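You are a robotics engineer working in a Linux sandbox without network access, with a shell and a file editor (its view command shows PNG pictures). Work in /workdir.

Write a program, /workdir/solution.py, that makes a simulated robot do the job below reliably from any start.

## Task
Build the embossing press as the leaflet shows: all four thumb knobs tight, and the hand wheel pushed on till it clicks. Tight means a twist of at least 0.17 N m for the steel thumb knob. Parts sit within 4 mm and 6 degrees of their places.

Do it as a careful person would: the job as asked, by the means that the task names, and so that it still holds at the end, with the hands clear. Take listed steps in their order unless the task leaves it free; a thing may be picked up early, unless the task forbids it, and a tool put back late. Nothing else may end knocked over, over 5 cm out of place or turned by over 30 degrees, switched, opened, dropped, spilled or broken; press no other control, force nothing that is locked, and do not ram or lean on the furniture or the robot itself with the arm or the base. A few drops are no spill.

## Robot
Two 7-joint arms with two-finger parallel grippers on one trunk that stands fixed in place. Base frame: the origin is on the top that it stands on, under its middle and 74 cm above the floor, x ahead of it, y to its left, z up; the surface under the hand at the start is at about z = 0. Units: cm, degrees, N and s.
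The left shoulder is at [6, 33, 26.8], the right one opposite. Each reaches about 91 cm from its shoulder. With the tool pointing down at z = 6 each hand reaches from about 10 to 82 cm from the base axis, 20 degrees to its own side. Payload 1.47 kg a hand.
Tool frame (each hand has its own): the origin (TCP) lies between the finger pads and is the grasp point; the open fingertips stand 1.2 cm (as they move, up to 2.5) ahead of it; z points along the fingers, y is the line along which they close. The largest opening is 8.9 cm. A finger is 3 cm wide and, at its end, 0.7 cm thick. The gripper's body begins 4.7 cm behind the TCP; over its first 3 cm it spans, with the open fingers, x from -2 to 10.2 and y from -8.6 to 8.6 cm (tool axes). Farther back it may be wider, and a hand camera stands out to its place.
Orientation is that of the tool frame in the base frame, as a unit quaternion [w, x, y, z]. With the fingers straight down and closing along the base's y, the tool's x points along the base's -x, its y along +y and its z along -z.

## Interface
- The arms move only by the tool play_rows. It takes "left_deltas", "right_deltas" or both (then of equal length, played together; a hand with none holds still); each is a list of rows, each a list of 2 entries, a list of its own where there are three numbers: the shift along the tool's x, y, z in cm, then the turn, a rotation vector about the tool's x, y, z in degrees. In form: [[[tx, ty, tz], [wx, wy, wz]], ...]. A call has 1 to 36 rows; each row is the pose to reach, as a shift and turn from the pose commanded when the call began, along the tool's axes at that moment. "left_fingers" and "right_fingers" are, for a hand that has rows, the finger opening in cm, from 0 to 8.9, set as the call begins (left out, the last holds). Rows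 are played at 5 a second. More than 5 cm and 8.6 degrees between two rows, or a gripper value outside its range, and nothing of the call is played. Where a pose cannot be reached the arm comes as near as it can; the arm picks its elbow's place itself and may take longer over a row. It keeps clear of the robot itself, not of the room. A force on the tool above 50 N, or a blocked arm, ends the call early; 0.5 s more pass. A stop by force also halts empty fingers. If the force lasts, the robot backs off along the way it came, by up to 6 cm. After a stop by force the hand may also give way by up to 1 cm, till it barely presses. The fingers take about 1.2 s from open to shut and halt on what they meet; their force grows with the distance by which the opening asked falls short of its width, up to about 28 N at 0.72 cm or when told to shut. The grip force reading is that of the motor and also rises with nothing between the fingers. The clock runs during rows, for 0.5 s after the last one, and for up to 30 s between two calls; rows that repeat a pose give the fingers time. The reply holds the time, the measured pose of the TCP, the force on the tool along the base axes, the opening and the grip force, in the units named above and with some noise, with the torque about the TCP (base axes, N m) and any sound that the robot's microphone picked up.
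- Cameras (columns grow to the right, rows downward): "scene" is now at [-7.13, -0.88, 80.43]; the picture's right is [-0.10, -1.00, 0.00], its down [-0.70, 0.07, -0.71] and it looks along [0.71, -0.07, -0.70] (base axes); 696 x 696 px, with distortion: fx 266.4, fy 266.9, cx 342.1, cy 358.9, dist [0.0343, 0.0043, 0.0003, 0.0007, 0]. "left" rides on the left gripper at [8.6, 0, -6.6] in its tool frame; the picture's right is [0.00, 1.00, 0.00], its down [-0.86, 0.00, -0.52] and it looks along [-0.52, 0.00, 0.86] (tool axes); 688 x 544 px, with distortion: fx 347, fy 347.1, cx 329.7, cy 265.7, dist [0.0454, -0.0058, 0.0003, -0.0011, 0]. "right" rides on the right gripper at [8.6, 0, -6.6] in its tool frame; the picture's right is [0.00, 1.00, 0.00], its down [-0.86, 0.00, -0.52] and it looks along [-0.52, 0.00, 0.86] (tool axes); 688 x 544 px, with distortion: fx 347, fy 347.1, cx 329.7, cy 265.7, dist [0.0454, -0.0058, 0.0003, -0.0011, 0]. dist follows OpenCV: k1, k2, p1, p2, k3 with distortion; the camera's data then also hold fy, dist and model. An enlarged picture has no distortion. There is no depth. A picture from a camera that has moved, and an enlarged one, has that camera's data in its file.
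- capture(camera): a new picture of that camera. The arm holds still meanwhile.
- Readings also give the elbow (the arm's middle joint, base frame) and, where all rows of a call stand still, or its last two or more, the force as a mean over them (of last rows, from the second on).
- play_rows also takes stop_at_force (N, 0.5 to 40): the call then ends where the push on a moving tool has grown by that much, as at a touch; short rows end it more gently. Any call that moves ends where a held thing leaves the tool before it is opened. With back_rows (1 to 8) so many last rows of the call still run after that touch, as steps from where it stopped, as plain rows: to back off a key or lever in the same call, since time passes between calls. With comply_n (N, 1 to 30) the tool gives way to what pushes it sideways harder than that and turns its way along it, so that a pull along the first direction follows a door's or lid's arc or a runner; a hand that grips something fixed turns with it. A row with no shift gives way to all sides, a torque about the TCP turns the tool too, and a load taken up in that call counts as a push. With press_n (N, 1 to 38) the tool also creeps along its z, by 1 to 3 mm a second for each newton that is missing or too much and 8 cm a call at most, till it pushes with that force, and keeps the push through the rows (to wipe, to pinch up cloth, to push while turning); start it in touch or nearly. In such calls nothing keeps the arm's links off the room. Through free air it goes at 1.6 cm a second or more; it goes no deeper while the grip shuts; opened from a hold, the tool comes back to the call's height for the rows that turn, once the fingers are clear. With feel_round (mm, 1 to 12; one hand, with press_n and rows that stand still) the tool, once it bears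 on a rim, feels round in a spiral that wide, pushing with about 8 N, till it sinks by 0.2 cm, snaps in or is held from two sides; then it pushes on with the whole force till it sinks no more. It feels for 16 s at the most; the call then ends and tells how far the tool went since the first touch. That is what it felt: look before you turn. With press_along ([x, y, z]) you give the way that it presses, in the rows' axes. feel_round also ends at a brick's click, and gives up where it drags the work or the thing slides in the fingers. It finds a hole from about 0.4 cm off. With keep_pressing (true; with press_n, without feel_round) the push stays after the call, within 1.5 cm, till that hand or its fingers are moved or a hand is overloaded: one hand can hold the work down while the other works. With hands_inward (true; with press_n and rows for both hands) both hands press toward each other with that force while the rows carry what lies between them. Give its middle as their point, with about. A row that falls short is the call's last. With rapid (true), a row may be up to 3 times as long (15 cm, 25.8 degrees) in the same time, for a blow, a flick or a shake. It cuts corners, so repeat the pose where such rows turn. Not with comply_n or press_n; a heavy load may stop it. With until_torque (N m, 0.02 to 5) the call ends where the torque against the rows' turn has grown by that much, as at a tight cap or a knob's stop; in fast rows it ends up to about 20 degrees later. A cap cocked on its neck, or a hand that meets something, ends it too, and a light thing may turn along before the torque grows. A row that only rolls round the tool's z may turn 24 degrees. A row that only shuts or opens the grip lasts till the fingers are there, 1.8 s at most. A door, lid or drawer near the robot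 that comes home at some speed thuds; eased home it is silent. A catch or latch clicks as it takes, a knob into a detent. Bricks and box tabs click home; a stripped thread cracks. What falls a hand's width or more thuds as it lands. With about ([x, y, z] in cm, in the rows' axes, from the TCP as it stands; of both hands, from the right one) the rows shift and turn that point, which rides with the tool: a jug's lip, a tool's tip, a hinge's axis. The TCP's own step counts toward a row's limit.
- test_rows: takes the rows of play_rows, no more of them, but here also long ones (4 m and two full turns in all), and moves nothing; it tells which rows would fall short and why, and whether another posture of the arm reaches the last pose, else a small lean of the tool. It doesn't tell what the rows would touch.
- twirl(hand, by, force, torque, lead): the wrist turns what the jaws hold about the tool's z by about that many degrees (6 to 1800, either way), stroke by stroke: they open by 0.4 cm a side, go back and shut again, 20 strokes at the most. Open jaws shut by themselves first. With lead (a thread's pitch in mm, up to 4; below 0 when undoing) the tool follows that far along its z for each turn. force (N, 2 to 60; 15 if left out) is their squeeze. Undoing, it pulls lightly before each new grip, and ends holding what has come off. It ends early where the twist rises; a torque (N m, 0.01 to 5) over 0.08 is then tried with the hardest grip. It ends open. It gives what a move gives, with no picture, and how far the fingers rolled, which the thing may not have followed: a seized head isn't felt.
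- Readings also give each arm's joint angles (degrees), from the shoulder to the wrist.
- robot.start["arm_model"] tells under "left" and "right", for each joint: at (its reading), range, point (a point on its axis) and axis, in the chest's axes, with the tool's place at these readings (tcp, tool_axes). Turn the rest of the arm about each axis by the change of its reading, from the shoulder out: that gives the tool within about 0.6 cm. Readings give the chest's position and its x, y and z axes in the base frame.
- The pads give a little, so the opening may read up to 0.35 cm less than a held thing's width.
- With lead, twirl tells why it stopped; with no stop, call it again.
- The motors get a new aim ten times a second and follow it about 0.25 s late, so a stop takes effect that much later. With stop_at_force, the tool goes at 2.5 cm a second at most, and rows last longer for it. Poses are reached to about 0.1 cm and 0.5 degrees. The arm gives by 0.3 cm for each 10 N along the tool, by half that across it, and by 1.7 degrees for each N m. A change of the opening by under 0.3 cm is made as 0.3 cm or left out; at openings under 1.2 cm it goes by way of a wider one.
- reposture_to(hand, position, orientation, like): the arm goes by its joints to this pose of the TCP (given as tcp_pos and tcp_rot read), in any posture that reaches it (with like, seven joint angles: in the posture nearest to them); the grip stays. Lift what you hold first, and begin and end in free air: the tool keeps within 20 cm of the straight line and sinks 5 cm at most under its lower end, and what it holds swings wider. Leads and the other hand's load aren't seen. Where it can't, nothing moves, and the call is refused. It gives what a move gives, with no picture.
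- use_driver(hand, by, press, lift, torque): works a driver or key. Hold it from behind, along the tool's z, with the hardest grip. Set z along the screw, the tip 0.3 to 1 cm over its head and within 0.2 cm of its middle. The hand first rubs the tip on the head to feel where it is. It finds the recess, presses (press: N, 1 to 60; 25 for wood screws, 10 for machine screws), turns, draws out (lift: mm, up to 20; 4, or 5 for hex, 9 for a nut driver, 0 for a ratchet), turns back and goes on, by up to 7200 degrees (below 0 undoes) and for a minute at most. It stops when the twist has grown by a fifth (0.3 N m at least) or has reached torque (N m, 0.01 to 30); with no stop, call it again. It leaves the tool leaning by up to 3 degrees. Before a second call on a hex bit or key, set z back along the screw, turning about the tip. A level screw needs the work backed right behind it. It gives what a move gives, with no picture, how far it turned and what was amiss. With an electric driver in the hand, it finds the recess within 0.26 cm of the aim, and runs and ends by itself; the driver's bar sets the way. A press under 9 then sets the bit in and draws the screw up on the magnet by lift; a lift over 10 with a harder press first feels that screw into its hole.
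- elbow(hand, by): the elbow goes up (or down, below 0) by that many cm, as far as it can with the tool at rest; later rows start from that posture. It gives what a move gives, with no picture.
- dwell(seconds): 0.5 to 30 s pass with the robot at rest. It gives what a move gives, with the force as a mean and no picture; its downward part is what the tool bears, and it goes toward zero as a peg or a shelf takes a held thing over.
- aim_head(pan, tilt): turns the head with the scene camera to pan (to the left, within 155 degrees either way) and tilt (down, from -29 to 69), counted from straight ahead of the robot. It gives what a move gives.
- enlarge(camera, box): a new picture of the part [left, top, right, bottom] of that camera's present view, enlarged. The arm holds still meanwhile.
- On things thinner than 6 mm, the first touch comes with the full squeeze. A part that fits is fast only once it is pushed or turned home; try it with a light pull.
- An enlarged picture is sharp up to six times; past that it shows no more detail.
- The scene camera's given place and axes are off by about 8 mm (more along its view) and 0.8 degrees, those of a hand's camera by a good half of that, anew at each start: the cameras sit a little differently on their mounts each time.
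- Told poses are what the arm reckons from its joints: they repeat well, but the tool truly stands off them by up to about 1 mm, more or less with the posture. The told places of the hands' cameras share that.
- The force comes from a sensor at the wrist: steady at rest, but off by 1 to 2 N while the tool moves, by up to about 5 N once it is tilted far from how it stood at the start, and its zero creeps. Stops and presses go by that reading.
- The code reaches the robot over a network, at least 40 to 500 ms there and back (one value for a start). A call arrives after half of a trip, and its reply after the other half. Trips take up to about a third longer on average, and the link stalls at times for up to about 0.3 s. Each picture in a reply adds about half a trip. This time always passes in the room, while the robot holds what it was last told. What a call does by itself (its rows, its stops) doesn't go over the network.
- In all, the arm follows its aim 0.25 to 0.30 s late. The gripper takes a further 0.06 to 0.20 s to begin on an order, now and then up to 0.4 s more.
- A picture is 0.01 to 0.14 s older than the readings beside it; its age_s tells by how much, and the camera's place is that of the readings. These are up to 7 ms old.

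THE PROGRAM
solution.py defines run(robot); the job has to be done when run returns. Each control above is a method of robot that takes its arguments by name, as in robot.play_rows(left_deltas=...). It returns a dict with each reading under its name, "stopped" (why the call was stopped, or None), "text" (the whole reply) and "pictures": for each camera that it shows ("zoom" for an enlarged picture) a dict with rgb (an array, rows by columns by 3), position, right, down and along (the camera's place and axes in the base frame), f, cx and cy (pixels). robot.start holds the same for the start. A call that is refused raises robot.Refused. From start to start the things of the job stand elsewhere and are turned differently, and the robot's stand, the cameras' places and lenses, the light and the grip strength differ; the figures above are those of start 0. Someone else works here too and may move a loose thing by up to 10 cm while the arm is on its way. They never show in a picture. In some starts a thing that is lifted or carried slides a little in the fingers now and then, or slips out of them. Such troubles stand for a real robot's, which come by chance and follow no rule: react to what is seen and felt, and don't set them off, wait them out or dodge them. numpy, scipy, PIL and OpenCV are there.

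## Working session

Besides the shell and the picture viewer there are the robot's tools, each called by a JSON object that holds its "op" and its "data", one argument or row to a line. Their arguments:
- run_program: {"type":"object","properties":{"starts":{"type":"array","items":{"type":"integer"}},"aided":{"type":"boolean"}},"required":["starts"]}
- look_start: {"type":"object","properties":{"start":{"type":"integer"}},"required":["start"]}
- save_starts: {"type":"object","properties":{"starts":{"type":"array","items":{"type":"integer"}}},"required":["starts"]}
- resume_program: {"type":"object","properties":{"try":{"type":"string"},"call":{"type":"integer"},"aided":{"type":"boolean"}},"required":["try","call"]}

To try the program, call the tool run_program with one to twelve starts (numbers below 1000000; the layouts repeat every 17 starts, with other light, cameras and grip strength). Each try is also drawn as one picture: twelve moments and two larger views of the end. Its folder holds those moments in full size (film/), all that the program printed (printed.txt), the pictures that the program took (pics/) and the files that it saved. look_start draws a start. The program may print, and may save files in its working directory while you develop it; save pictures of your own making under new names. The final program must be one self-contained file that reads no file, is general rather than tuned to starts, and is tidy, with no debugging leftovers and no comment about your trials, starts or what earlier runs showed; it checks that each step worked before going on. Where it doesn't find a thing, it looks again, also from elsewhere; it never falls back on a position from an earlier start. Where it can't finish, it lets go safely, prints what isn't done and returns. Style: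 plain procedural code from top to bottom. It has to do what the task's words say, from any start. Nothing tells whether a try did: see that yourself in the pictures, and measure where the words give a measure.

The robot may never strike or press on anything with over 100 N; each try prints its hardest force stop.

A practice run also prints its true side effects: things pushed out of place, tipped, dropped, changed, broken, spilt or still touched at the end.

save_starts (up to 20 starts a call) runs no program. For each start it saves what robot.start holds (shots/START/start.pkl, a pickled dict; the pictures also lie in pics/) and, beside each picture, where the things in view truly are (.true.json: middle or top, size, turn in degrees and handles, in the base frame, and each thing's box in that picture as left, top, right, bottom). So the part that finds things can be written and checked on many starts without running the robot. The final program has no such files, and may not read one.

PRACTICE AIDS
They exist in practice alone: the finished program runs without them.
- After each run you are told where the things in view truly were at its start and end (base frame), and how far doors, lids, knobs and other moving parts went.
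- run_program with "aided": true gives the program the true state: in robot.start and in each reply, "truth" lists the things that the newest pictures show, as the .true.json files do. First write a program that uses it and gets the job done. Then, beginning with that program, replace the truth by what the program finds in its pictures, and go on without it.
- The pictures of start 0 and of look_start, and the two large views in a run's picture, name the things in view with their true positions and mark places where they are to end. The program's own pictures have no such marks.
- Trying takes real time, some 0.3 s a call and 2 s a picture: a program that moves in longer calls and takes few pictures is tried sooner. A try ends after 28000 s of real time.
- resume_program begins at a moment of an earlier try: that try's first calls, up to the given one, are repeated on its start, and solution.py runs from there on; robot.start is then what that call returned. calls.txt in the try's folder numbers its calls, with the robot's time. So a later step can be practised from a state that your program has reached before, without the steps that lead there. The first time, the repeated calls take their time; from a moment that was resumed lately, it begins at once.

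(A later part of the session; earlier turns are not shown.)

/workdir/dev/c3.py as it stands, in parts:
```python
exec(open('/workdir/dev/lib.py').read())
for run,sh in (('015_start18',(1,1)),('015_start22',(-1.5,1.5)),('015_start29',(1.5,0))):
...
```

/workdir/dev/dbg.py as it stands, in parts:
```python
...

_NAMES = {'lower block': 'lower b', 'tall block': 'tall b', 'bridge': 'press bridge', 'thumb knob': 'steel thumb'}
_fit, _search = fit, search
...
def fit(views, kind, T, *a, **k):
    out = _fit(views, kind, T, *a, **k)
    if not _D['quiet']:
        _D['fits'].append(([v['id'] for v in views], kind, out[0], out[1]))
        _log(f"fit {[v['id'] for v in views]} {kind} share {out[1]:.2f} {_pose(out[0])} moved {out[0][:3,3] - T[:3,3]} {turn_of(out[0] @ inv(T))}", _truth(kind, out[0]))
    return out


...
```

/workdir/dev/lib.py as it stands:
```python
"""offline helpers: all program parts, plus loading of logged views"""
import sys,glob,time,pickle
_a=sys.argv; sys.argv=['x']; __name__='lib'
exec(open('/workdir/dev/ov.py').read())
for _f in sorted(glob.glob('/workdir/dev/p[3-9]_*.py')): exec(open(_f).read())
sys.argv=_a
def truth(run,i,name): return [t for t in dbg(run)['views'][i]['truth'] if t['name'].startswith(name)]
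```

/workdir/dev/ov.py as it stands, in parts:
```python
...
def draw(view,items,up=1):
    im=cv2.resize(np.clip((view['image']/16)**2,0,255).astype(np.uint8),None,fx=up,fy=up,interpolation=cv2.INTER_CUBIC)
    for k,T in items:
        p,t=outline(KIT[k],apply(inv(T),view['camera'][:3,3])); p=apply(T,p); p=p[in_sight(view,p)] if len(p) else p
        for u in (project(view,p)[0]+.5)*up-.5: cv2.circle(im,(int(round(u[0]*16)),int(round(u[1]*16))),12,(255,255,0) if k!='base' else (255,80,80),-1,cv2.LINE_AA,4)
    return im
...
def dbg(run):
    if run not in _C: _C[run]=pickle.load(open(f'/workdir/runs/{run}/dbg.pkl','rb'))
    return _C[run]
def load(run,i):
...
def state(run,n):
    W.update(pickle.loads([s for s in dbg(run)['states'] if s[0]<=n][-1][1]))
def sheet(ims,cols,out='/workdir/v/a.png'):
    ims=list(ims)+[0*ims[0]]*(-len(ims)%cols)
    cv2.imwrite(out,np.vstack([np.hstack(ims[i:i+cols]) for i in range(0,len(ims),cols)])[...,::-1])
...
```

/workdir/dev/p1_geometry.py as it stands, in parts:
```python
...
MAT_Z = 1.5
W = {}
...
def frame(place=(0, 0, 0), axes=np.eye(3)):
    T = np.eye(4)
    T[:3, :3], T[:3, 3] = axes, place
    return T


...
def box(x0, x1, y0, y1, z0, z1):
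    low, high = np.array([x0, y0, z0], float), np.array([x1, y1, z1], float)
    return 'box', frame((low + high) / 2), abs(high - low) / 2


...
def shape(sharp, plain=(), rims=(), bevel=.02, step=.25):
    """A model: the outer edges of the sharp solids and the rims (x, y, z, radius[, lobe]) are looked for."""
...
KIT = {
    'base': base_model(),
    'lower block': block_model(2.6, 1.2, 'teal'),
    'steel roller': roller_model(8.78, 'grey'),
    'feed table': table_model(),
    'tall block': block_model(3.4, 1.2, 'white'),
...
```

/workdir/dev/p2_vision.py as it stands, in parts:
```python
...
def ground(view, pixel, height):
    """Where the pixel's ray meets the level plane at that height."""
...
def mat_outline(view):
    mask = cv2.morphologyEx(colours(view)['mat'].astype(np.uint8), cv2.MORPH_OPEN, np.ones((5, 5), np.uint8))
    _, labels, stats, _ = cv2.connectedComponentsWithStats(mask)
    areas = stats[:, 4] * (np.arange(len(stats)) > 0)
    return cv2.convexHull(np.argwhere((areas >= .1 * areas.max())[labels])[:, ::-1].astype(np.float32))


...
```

```bash
cd /workdir; cat > dev/d1.py <<'E'
exec(open('/workdir/dev/lib.py').read())
N={'lower block':'lower b','tall block':'tall b','bridge':'press bridge','thumb knob':'steel thumb'}
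ims=[]
for run in sys.argv[2:]:
    run='016_start'+run
    for d in dbg(run)['drops']:
        v=load(run,d['views'][0])
        tr=[t for i in d['views'] for t in truth(run,i,N.get(d['kind'],d['kind']))]
        t=min(tr,key=lambda t:norm(np.array(t['centre'])[:2]-d['place'][:2])) if tr else None
        if sys.argv[1]=='p': print(run[-2:],d['n'],d['kind'],d['place'],t and (t['centre'],t['yaw'],t['tilt'],round(norm(np.array(t['centre'])[:2]-d['place'][:2]),1)))
        im=draw(v,[])[20:380,120:560].copy(); cv2.putText(im,f"{run[-2:]} {d['n']} {d['kind']}",(5,20),0,.6,(255,255,0),2); ims.append(im)
sheet(ims,5)
E
python3 dev/d1.py p 36 35 38 43 46 34; grep -c "left the tool" runs/016*/log.txt; grep -h "^stage" runs/016*/log.txt | cut -c1-400 | head -2;  python3 dev/d1.py n 36 43
```

```text
36 50 lower block [41.57 -4.5  18.89] ([41.4, -4.5, 4.0], 90.0, 0, np.float64(0.2))
36 73 lower block [41.52 10.94 19.89] ([40.2, 17.0, 3.3], 0.0, 90, np.float64(6.2))
36 96 steel roller [41.58  2.3  18.08] ([42.3, 0.5, 5.7], -125.0, 104, np.float64(1.9))
36 119 feed table [36.94  3.14 20.56] ([38.1, 2.7, 4.9], 90.0, 51, np.float64(1.2))
36 140 feed table [46.18  3.3  19.56] ([52.3, 2.2, 4.0], 79.0, 75, np.float64(6.2))
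36 177 tall block [41.52 10.94 20.09] ([40.9, 15.1, 3.5], 94.0, 40, np.float64(4.2))
36 199 rubber roller [ 39.14 -14.08  18.08] ([41.0, -16.2, 3.6], -177.0, 88, np.float64(2.8))
36 221 pressure block [ 48.34 -16.48  17.2 ] ([47.2, -14.6, 2.1], 90.0, 0, np.float64(2.2))
36 244 pressure block [48.28 21.71 17.7 ] ([49.5, 23.7, 3.1], 93.0, 16, np.float64(2.3))
36 266 bridge [41.54  3.14 18.6 ] ([41.1, 5.3, 12.2], 91.0, 17, np.float64(2.2))
36 289 thumb knob [39.89 -1.36 18.6 ] ([42.7, -3.3, 9.6], -75.0, 143, np.float64(3.4))
36 351 gear guard [ 47.6  -19.97  22.93] ([51.9, -30.2, 2.9], -178.0, 90, np.float64(11.1))
36 373 hand wheel [49.59 30.05 18.23] None
35 159 tall block [ 49.12 -24.8   19.52] ([52.9, -33.3, 2.6], -180.0, 90, np.float64(9.3))
35 182 tall block [41.58  0.95 19.1 ] ([41.5, 1.0, 7.0], 90.0, 0, np.float64(0.1))
35 205 rubber roller [41.39 -8.78 18.09] ([40.6, -11.3, 7.4], -165.0, 92, np.float64(2.6))
35 227 pressure block [ 49.84 -29.56  17.2 ] ([46.3, -34.5, 3.3], 127.0, 19, np.float64(6.1))
35 250 pressure block [41.58  0.95 17.2 ] ([42.0, 4.8, 2.1], 89.0, 0, np.float64(3.9))
35 272 bridge [41.57 -6.85 19.6 ] ([41.1, -0.9, 13.4], 91.0, 20, np.float64(6.0))
35 397 gear guard [ 48.91 -33.    22.93] ([51.6, -37.6, 5.5], 90.0, 0, np.float64(5.3))
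35 419 hand wheel [49.6  19.96 17.85] None
38 122 feed table [36.81 -6.91 11.69] ([36.9, -6.8, 4.9], 90.0, 0, np.float64(0.1))
38 145 feed table [46.08 -6.86 20.56] ([52.6, -9.5, 3.5], 97.0, 60, np.float64(7.0))
38 167 tall block [ 41.48 -14.66  20.09] ([42.7, -24.4, 3.2], -75.0, 180, np.float64(9.8))
38 189 tall block [41.41  0.9  20.1 ] ([43.7, 6.8, 2.6], 10.0, 90, np.float64(6.3))
38 211 rubber roller [ 39.3  -22.67  18.58] ([17.3, -39.7, 1.5], 26.0, 91, np.float64(27.8))
38 233 pressure block [ 48.24 -26.63  17.7 ] ([49.4, -28.0, 2.1], 90.0, 0, np.float64(1.8))
38 256 pressure block [43.1  3.6 17.2] ([53.4, 10.0, 2.1], 89.0, 180, np.float64(12.1))
38 278 bridge [39.86 -0.53 18.6 ] ([38.7, 6.5, 9.1], 97.0, 46, np.float64(7.1))
38 363 gear guard [ 47.49 -30.07  23.48] ([56.8, -34.9, 4.1], 89.0, 90, np.float64(10.5))
38 385 hand wheel [44.41 12.19 18.69] None
43 323 thumb knob [39.86  8.62 18.6 ] ([34.7, 10.5, 7.1], 126.0, 55, np.float64(5.5))
43 347 thumb knob [44.58 14.89 18.41] ([44.7, 18.4, 11.6], 87.0, 0, np.float64(3.5))
43 369 thumb knob [41.11 27.16 18.41] ([43.2, 36.0, 2.4], -125.0, 180, np.float64(9.1))
43 393 thumb knob [44.32 24.39 17.74] ([44.7, 18.4, 11.6], 87.0, 0, np.float64(6.0))
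43 416 gear guard [ 47.49 -10.01  22.93] ([57.0, -15.0, 4.1], 89.0, 90, np.float64(10.7))
43 438 hand wheel [46.16 34.51 17.91] None
46 53 lower block [41.47  5.38 18.91] ([55.2, -5.6, 2.8], 91.0, 0, np.float64(17.6))
46 76 lower block [44.16 22.96 18.89] ([48.9, 24.6, 2.6], -175.0, 90, np.float64(5.0))
46 99 steel roller [41.77  8.7  18.96] ([55.2, 5.4, 3.0], 173.0, 91, np.float64(13.8))
46 122 feed table [45.49 15.96 20.13] ([52.7, 17.4, 3.5], 76.0, 60, np.float64(7.4))
46 146 feed table [47.7  11.92 20.42] ([53.9, 9.0, 5.0], 37.0, 45, np.float64(6.9))
46 167 tall block [41.44  5.37 20.09] ([39.3, -2.9, 2.6], 2.0, 90, np.float64(8.5))
46 189 tall block [45.95 26.23 19.76] ([48.7, 31.1, 3.2], 84.0, 0, np.float64(5.6))
46 212 rubber roller [39.99  1.94 18.75] ([41.5, 1.5, 4.7], 176.0, 96, np.float64(1.6))
46 234 pressure block [49.88 -9.61 17.2 ] ([50.7, -10.8, 2.1], 92.0, 0, np.float64(1.4))
46 257 pressure block [46.51 29.14 17.2 ] ([48.4, 36.3, 2.1], -98.0, 180, np.float64(7.4))
46 279 bridge [39.91 19.63 18.6 ] ([39.4, 25.8, 9.4], 89.0, 50, np.float64(6.2))
46 442 gear guard [45.95 -7.1  23.6 ] ([54.0, -13.2, 3.7], -70.0, 90, np.float64(10.1))
46 464 hand wheel [49.55 40.13 18.23] None
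34 51 lower block [41.63 -4.68 18.9 ] ([41.5, -4.6, 4.0], 90.0, 0, np.float64(0.2))
34 74 lower block [41.62 10.91 19.89] ([41.5, 16.7, 3.1], 0.0, 88, np.float64(5.8))
34 97 steel roller [41.68  2.12 18.09] ([41.5, 2.4, 4.4], -176.0, 93, np.float64(0.3))
34 120 feed table [45.6   5.79 19.56] ([49.7, 8.0, 3.9], 89.0, 39, np.float64(4.7))
34 143 feed table [49.01  0.9  19.56] ([54.7, 0.1, 3.5], 66.0, 60, np.float64(5.7))
34 165 tall block [ 47.41 -12.37  19.67] ([49.3, -16.2, 4.4], 88.0, 22, np.float64(4.3))
34 188 tall block [48.36 18.67 19.09] ([52.2, 23.6, 3.2], 93.0, 0, np.float64(6.3))
34 211 rubber roller [40.   -9.22 18.09] ([39.8, -12.6, 5.7], 166.0, 75, np.float64(3.4))
34 233 pressure block [41.63 -4.68 17.2 ] ([41.5, -4.6, 8.9], 89.0, 10, np.float64(0.2))
34 256 pressure block [43.3  13.61 17.2 ] ([46.6, 17.1, 3.8], 90.0, 27, np.float64(4.8))
34 278 bridge [40.04  9.48 18.6 ] ([39.0, 16.3, 9.2], 87.0, 47, np.float64(6.9))
34 415 gear guard [41.61 -8.18 23.93] ([41.5, -17.4, 6.7], -25.0, 64, np.float64(9.2))
34 437 hand wheel [44.45 21.59 18.69] None
runs/016_start34/log.txt:0
runs/016_start35/log.txt:0
runs/016_start36/log.txt:0
runs/016_start38/log.txt:1
runs/016_start43/log.txt:0
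runs/016_start46/log.txt:1
stage 0 start ['stopped', 'text', 't', 'left_tcp_pos', 'left_tcp_rot', 'left_wrist_force', 'left_ft_torque', 'left_gripper_width', 'left_grip_force', 'left_joint angles', 'left_elbow', 'right_tcp_pos', 'right_tcp_rot', 'right_wrist_force', 'right_ft_torque', 'right_gripper_width', 'right_grip_force', 'right_joint angles', 'right_elbow', 'chest position', 'chest axes', 'head pan, tilt', 'truth', 'p
stage 5 start ['stopped', 'text', 't', 'left_tcp_pos', 'left_tcp_rot', 'left_wrist_force', 'left_ft_torque', 'left_gripper_width', 'left_grip_force', 'left_joint angles', 'left_elbow', 'right_tcp_pos', 'right_tcp_rot', 'right_wrist_force', 'right_ft_torque', 'right_gripper_width', 'right_grip_force', 'right_joint angles', 'right_elbow', 'chest position', 'chest axes', 'head pan, tilt', 'truth', 'p
```

View /workdir/v/a.png

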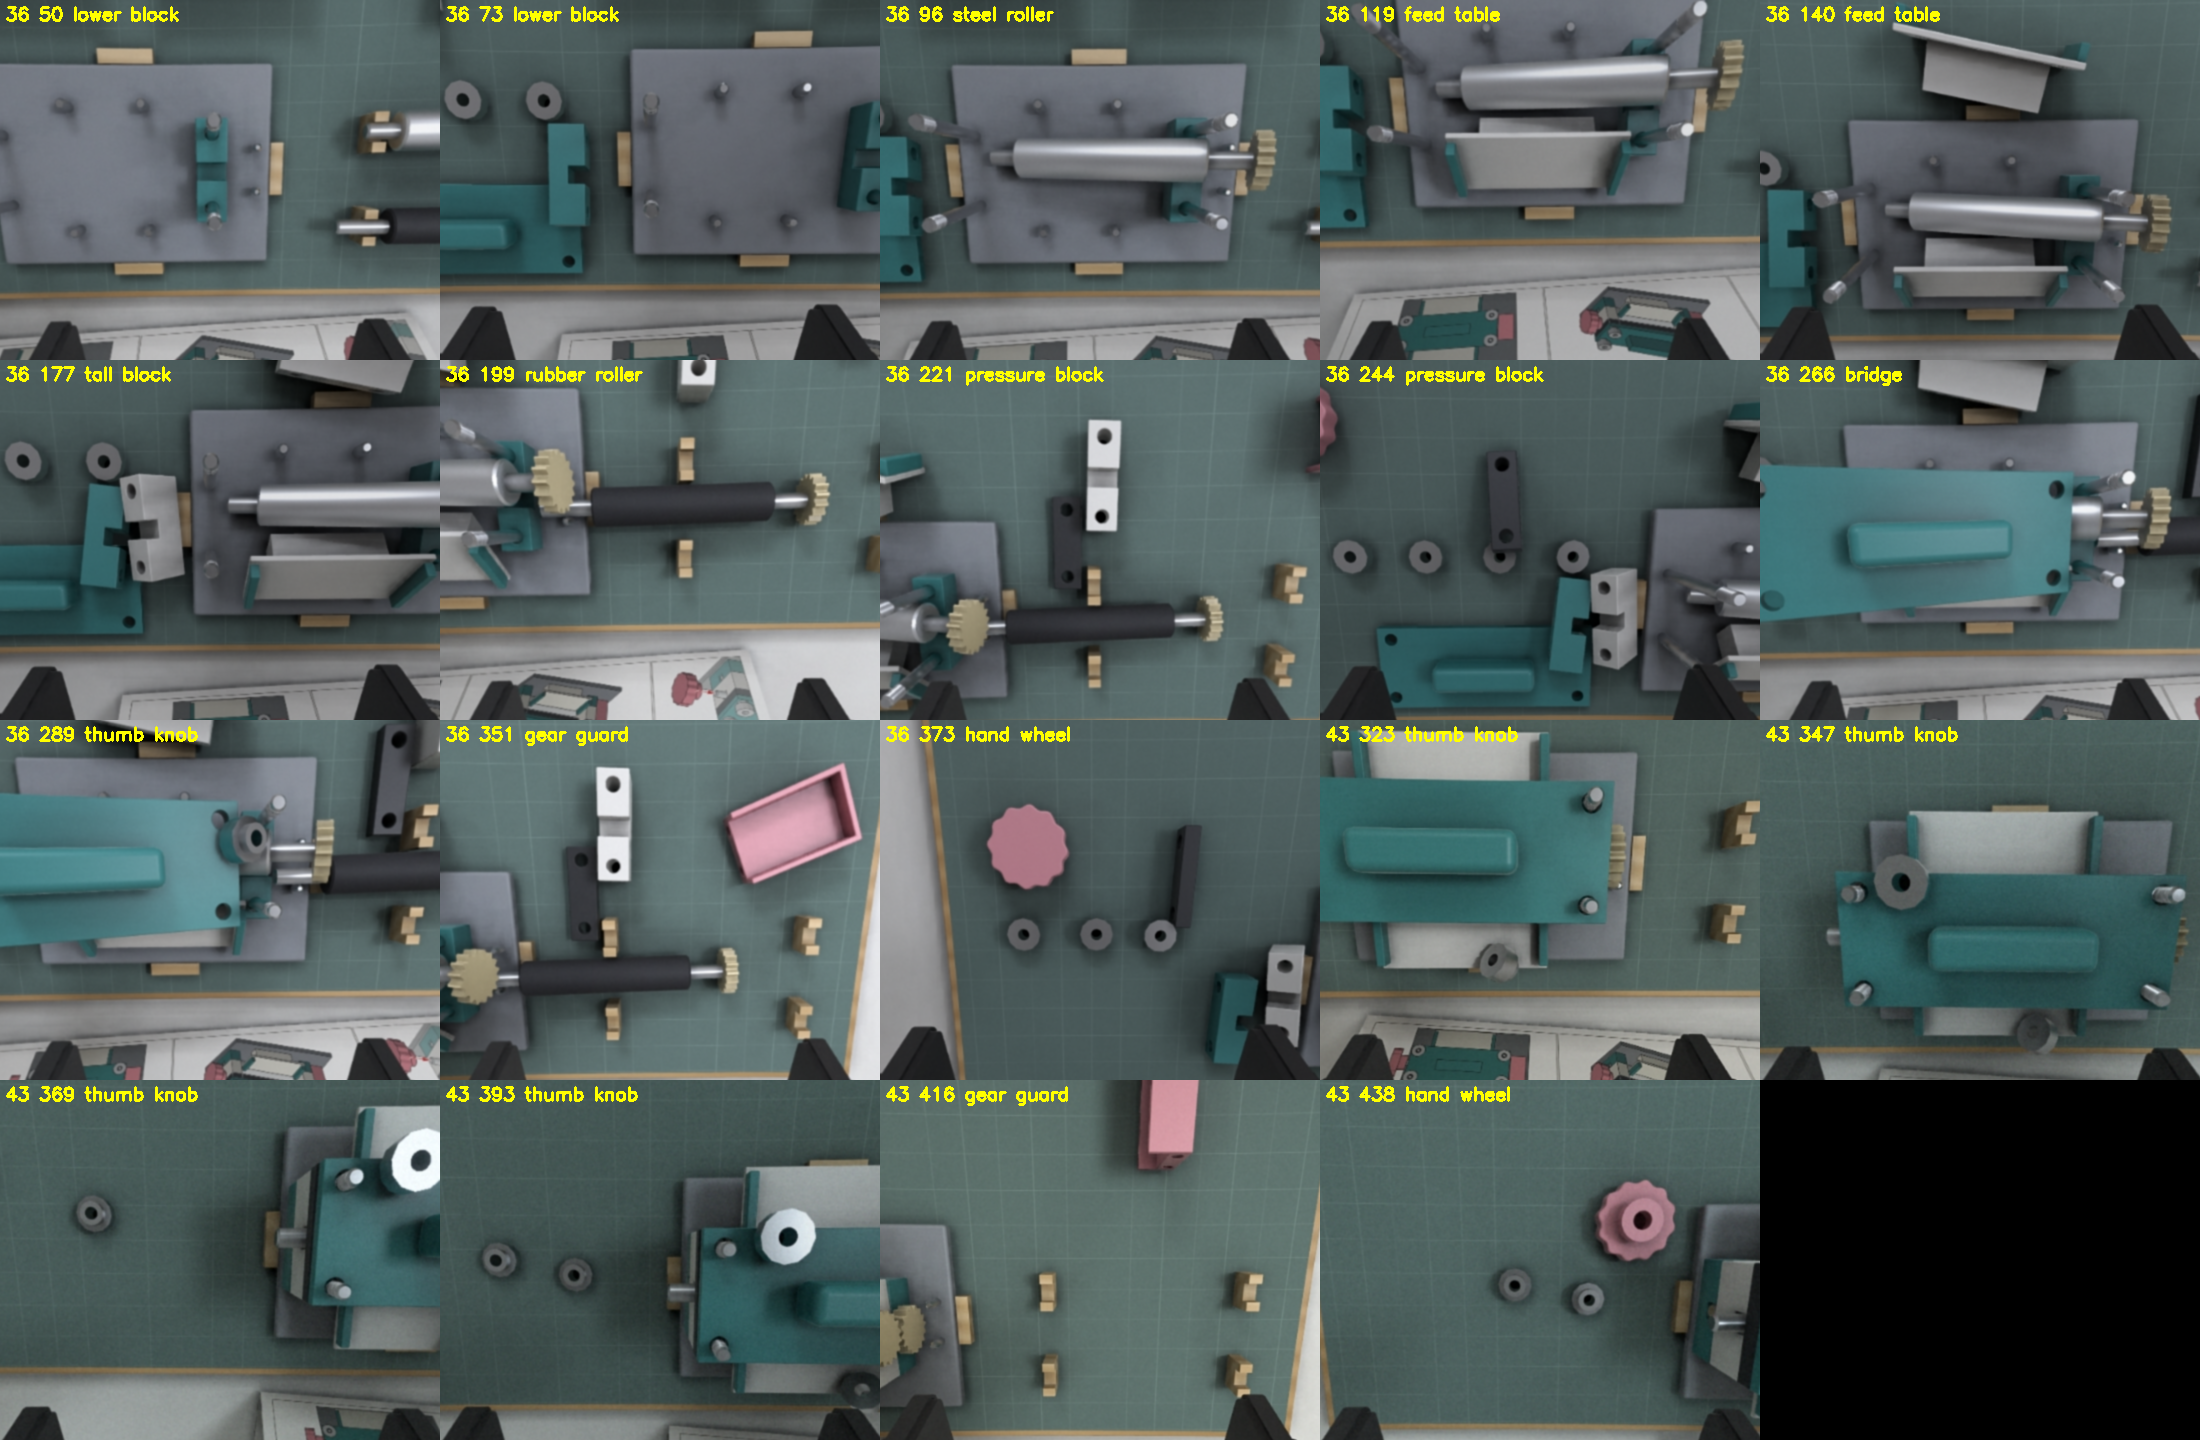

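```bash
cd /workdir; for r in 38 46; do echo == $r; grep -n "^> pick" runs/016_start$r/log.txt | head -7 | cut -c1-60; grep -n -B4 -A2 "left the tool" runs/016_start$r/log.txt | sed -E 's/\[ +/[/g; s/ +\]/]/g; s/ +/ /g' | cut -c1-300; done; for r in 34 35 36 38 43 46; do echo == $r;  grep -E "^  fit .* share 0\.[0-4]" runs/016_start$r/log.txt | grep -v knob | sed -E 's/\[ +/[/g; s/ +\]/]/g; s/ +/ /g'| cut -c1-170 | head -4; done; python3 dev/d1.py n 35 38
```

```text
== 38
71:> pick lower block ((0, -7.8, 0),) STATE 42
112:> pick lower block ((0, 7.8, 0),) STATE 62
156:> pick steel roller ((0, 0, 1.97),) STATE 85
199:> pick feed table ((-4.6, 0, 0),) STATE 107
234:> pick feed table ((4.6, 0, 0),) STATE 134
260:> pick tall block ((0, -7.8, 2.6),) STATE 156
286:> pick tall block ((0, 7.8, 2.6),) STATE 178
212-< pick left room 4.10 held [0. 0. 4.86] r[127.28 -127.28 0.]
213-> slide_on feed table
214- #118 t250 l deltas=8 -> [46.87 -3.7 19.62] rel[-0.1 0. -90.2] F[0. -0.1 -1.2] M[-0.01 0.01 -0.02] w5.6 g22.9 j[36 17 7 101 -2 62 -47] el[16. 25. 53.] e[-0.04 0.05 0.06]
215- #119 t252 l deltas=5 -> [36.8 -6.96 19.6] rel[-0. -0.1 -89.8] F[-0.2 -0.1 -1.2] M[0. -0.02 -0.02] w5.6 g22.6 j[42 8 11 112 -2 59 -36] el[12. 26. 55.] e[-0.03 -0.05 0.04]
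216: #120 t254 l deltas=4 -> [36.81 -6.91 11.68] rel[-0. -0.1 -89.8] F[-0.1 -0.1 -0.3] M[0. -0.01 -0.02] w4.72 g0.1 j[45 14 7 118 -2 47 -36] el[14. 24. 54.] e[-0.02 0. 0.02] | stopped in row 4 (left hand): the held thing left the tool; the commanded pose is now the measured one
217- > line_up feed table
218- #121 t255 l deltas=2 -> [36.81 -6.91 11.69] rel[-0. -0.1 -89.8] F[-0.1 -0.1 -0.2] M[0. 0. -0.02] w4.72 g0.0 j[45 14 7 118 -2 47 -36] el[14. 24. 54.] e[-0.02 0. 0.03]
== 46
70:> pick lower block ((0, -7.8, 0),) STATE 42
101:> pick lower block ((0, 7.8, 0),) STATE 65
128:> pick steel roller ((0, 0, 1.97),) STATE 88
155:> pick feed table ((-4.6, 0, 0),) STATE 111
181:> pick feed table ((4.6, 0, 0),) STATE 133
210:> pick tall block ((0, -7.8, 2.6),) STATE 157
235:> pick tall block ((0, 7.8, 2.6),) STATE 178
79- #49 t92 r deltas=5 fingers=1.3 -> [54.89 -6.52 5.74] rel[-0.1 0.1 0.2] F[0.5 -0.1 0.3] M[0.03 0. 0.02] w2.21 g24.7 j[28 29 1 107 -1 44 29] el[23. -24. 50.] e[-0.03 0.01 0.01]
80- #50 t94 r deltas=4 -> [54.92 -6.54 8.76] rel[-0.1 0.2 0.2] F[0.1 0.3 -0.2] M[-0.04 0.01 0.01] w2.21 g24.5 j[27 26 1 106 -1 48 29] el[22. -25. 51.] e[0. -0.01 0.03]
81-< pick right room 1.44 held [0. 0. 4.2] r[-180. 0. 0.]
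82-> slide_on lower block
83: #51 t95 r deltas=7 -> [49.89 -2.15 18.92] rel[-0. -0.1 -0.1] F[0.2 -0.2 0.2] M[0.04 0.03 0.01] w1.28 g0.1 j[32 15 4 105 -1 60 36] el[16. -26. 54.] e[1.71 -1.57 0.03] | heard: thud | stopped in row 6 (right hand): the held thing left the tool; the commanded pose is now the measured one
84- > line_up lower block
85- #52 t97 r deltas=5 -> [41.47 5.38 18.91] rel[-0. -0.1 -0.1] F[0.2 -0.1 0.2] M[0.03 0.03 0.01] w1.28 g0.1 j[39 12 9 109 -2 59 49] el[14. -25. 54.] e[0.03 0.01 0.02]
== 34
== 35
== 36
 fit [157] tall block share 0.28 [55.64 -21.97 1.52] r[-0.04 -0.01 -0.09] moved [0.5 0.44 0.01] [-0.03 -0.02 -0.08] err[3.74 -4.67 0.02] true yaw 88.0 tilt 0
 fit [159] tall block share 0.31 [55.63 -21.88 1.52] r[-0.05 -0.02 -0.12] moved [-0.01 0.09 0.] [-0.01 -0.01 -0.03] err[3.73 -4.58 0.02] true yaw 88.0 tilt 0
 fit [161] tall block share 0.28 [55.63 -21.88 1.53] r[-0.06 -0.04 -0.09] moved [0. 0. 0.] [-0.01 -0.02 0.03] err[3.73 -4.57 0.03] true yaw 88.0 tilt 0
 fit [163] tall block share 0.28 [55.63 -21.88 1.53] r[-0.07 -0.04 -0.05] moved [-0. -0. 0.01] [-0. -0. 0.03] err[3.73 -4.57 0.03] true yaw 88.0 tilt 0
== 38
== 43
 fit [136] feed table share 0.16 [57.09 4.32 1.54] r[0.16 0.05 -1.27] moved [0.1 -0.21 0.01] [0.07 0.01 -1.27] err[-2.21 -7.99 0.04] true yaw 91.0 tilt 0
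 fit [174] tall block share 0.44 [34.32 14.24 1.5] r[-0.04 -0.01 87.66] moved [-0.15 -0.03 0.] [-0.02 -0.03 -2.1] err[-20.68 -22.26 0.] true yaw 90.0 tilt 0
== 46
 fit [137] feed table share 0.32 [57.28 4.45 1.54] r[-0.05 0.01 -3.35] moved [0.31 -0.06 0.01] [0.06 0.01 -3.27] err[-0.32 0.05 0.04] true yaw 82.0 tilt 0
```

View /workdir/v/a.png

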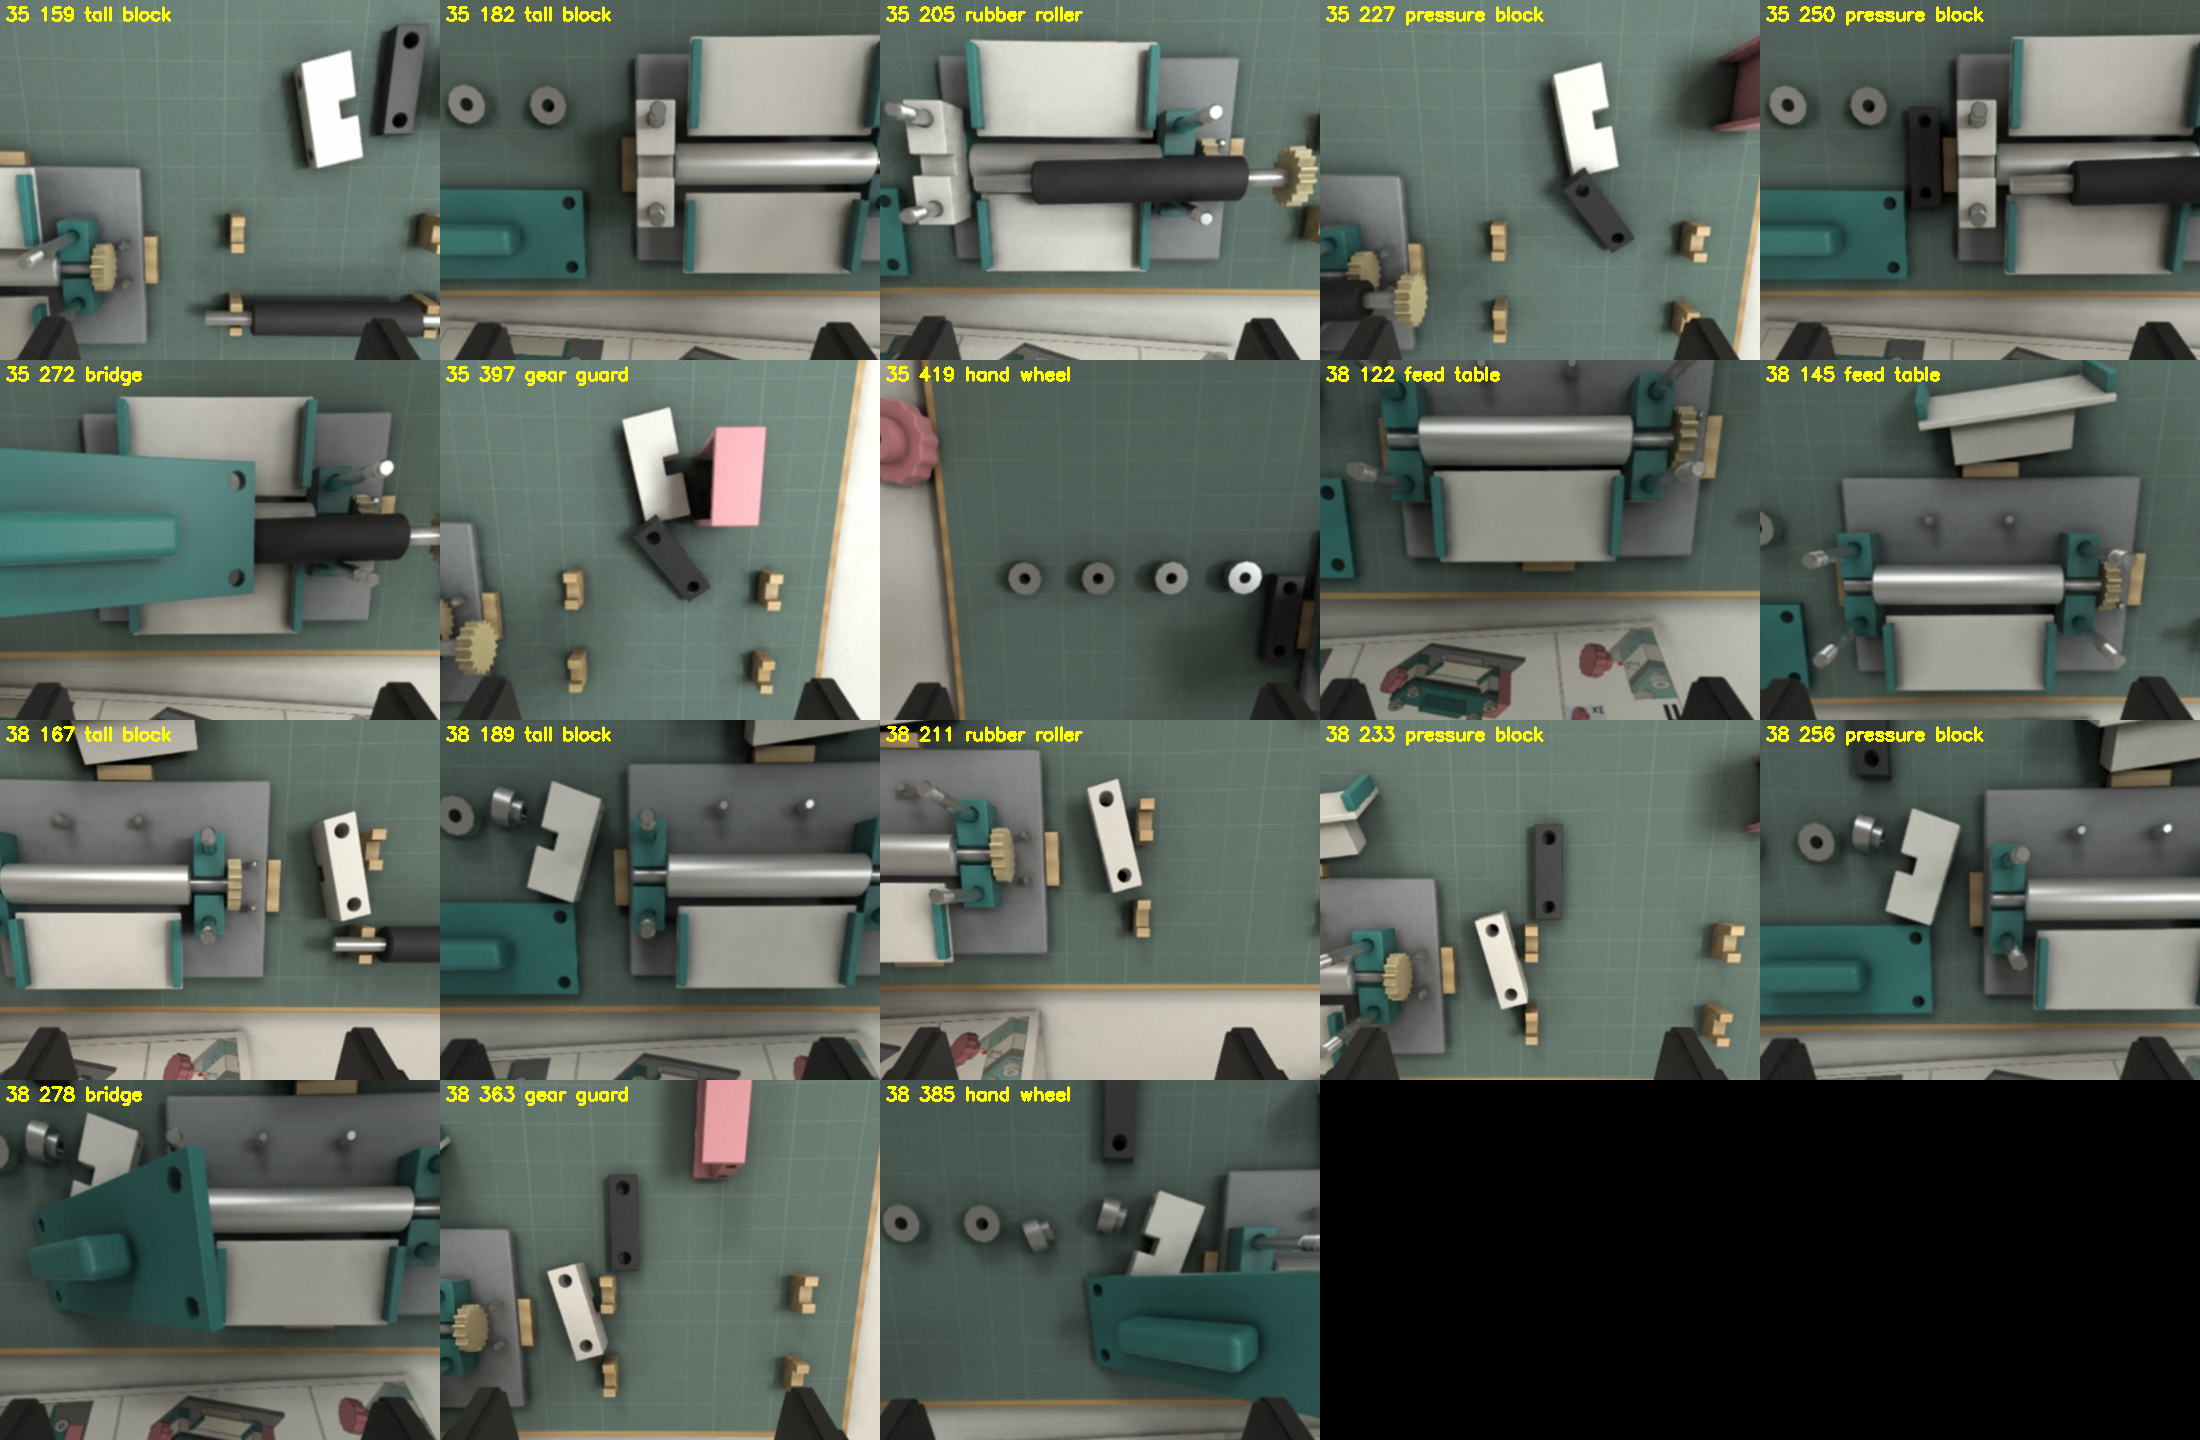

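```bash
cd /workdir; cat > dev/d2.py <<'E'
exec(open('/workdir/dev/lib.py').read())
run='016_start43'; d=[d for d in dbg(run)['drops'] if d['n']==416][0]; state(run,416)
vs=[load(run,i) for i in d['views']]
best=[]
for h in (2.5,2.7,2.9,3.1):
  for w in (1.2,1.3,1.4):
    for t in (.4,.5):
        sharp=[box(-w,w,-t,t,0,1.8)]+[box(s*.62,s*w,-t,t,1.8,h) for s in (-1,1)]
        KIT['cradle']=shape(sharp)
        o=[fit(vs,'cradle',frame((x,y,1.5)),(1,1,.01,.01,.01,1),.7) for x in (44.1,37.1) for y in (-14.55+7.8,-14.55-7.8)]
        best.append((np.mean([a[1] for a in o]),h,w,t,[a[0] for a in o],KIT['cradle']))
best.sort(key=lambda b:-b[0])
for b in best[:4]: print(b[:4],[T[:3,3] for T in b[4]])
KIT['cradle']=best[0][5]
sheet([draw(v,[('cradle',T) for T in best[0][4]]) for v in vs],3)
# mat outline and leaflet foot
for run in ('015_start17','015_start22','015_start29'):
    state(run,45); P=[]
    for i in (38,42):
        v=load(run,i); P+=[ground(v,p,MAT_Z)[:2] for p in mat_outline(v)[:,0]]
    print(run,W['base']['left'][:3,3],np.min(P,0),np.max(P,0))
E
python3 dev/d2.py
```

```text
(np.float64(0.773686986433627), 2.7, 1.4, 0.5) [array([44.  , -6.67,  1.5 ]), array([ 43.96, -22.37,   1.5 ]), array([36.97, -6.67,  1.5 ]), array([ 36.94, -22.37,   1.5 ])]
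(np.float64(0.7454367373849576), 2.5, 1.4, 0.5) [array([43.99, -6.67,  1.5 ]), array([ 43.94, -22.4 ,   1.5 ]), array([36.94, -6.67,  1.51]), array([ 36.91, -22.4 ,   1.5 ])]
(np.float64(0.6552656839271009), 2.7, 1.3, 0.5) [array([44.08, -6.67,  1.5 ]), array([ 44.05, -22.38,   1.5 ]), array([37.06, -6.68,  1.5 ]), array([ 37.02, -22.38,   1.5 ])]
(np.float64(0.6460912168590073), 2.9, 1.4, 0.5) [array([44.02, -6.67,  1.5 ]), array([ 43.97, -22.38,   1.5 ]), array([37.01, -6.67,  1.5 ]), array([ 36.94, -22.38,   1.5 ])]
015_start17 [41.46  3.18  2.7 ] [ 31.23 -37.38] [61.82 41.2 ]Traceback (most recent call last):
  File "/workdir/dev/d2.py", line 20, in <module>
    v=load(run,i); P+=[ground(v,p,MAT_Z)[:2] for p in mat_outline(v)[:,0]]
  File "<string>", line 18, in load
KeyError: 38
```

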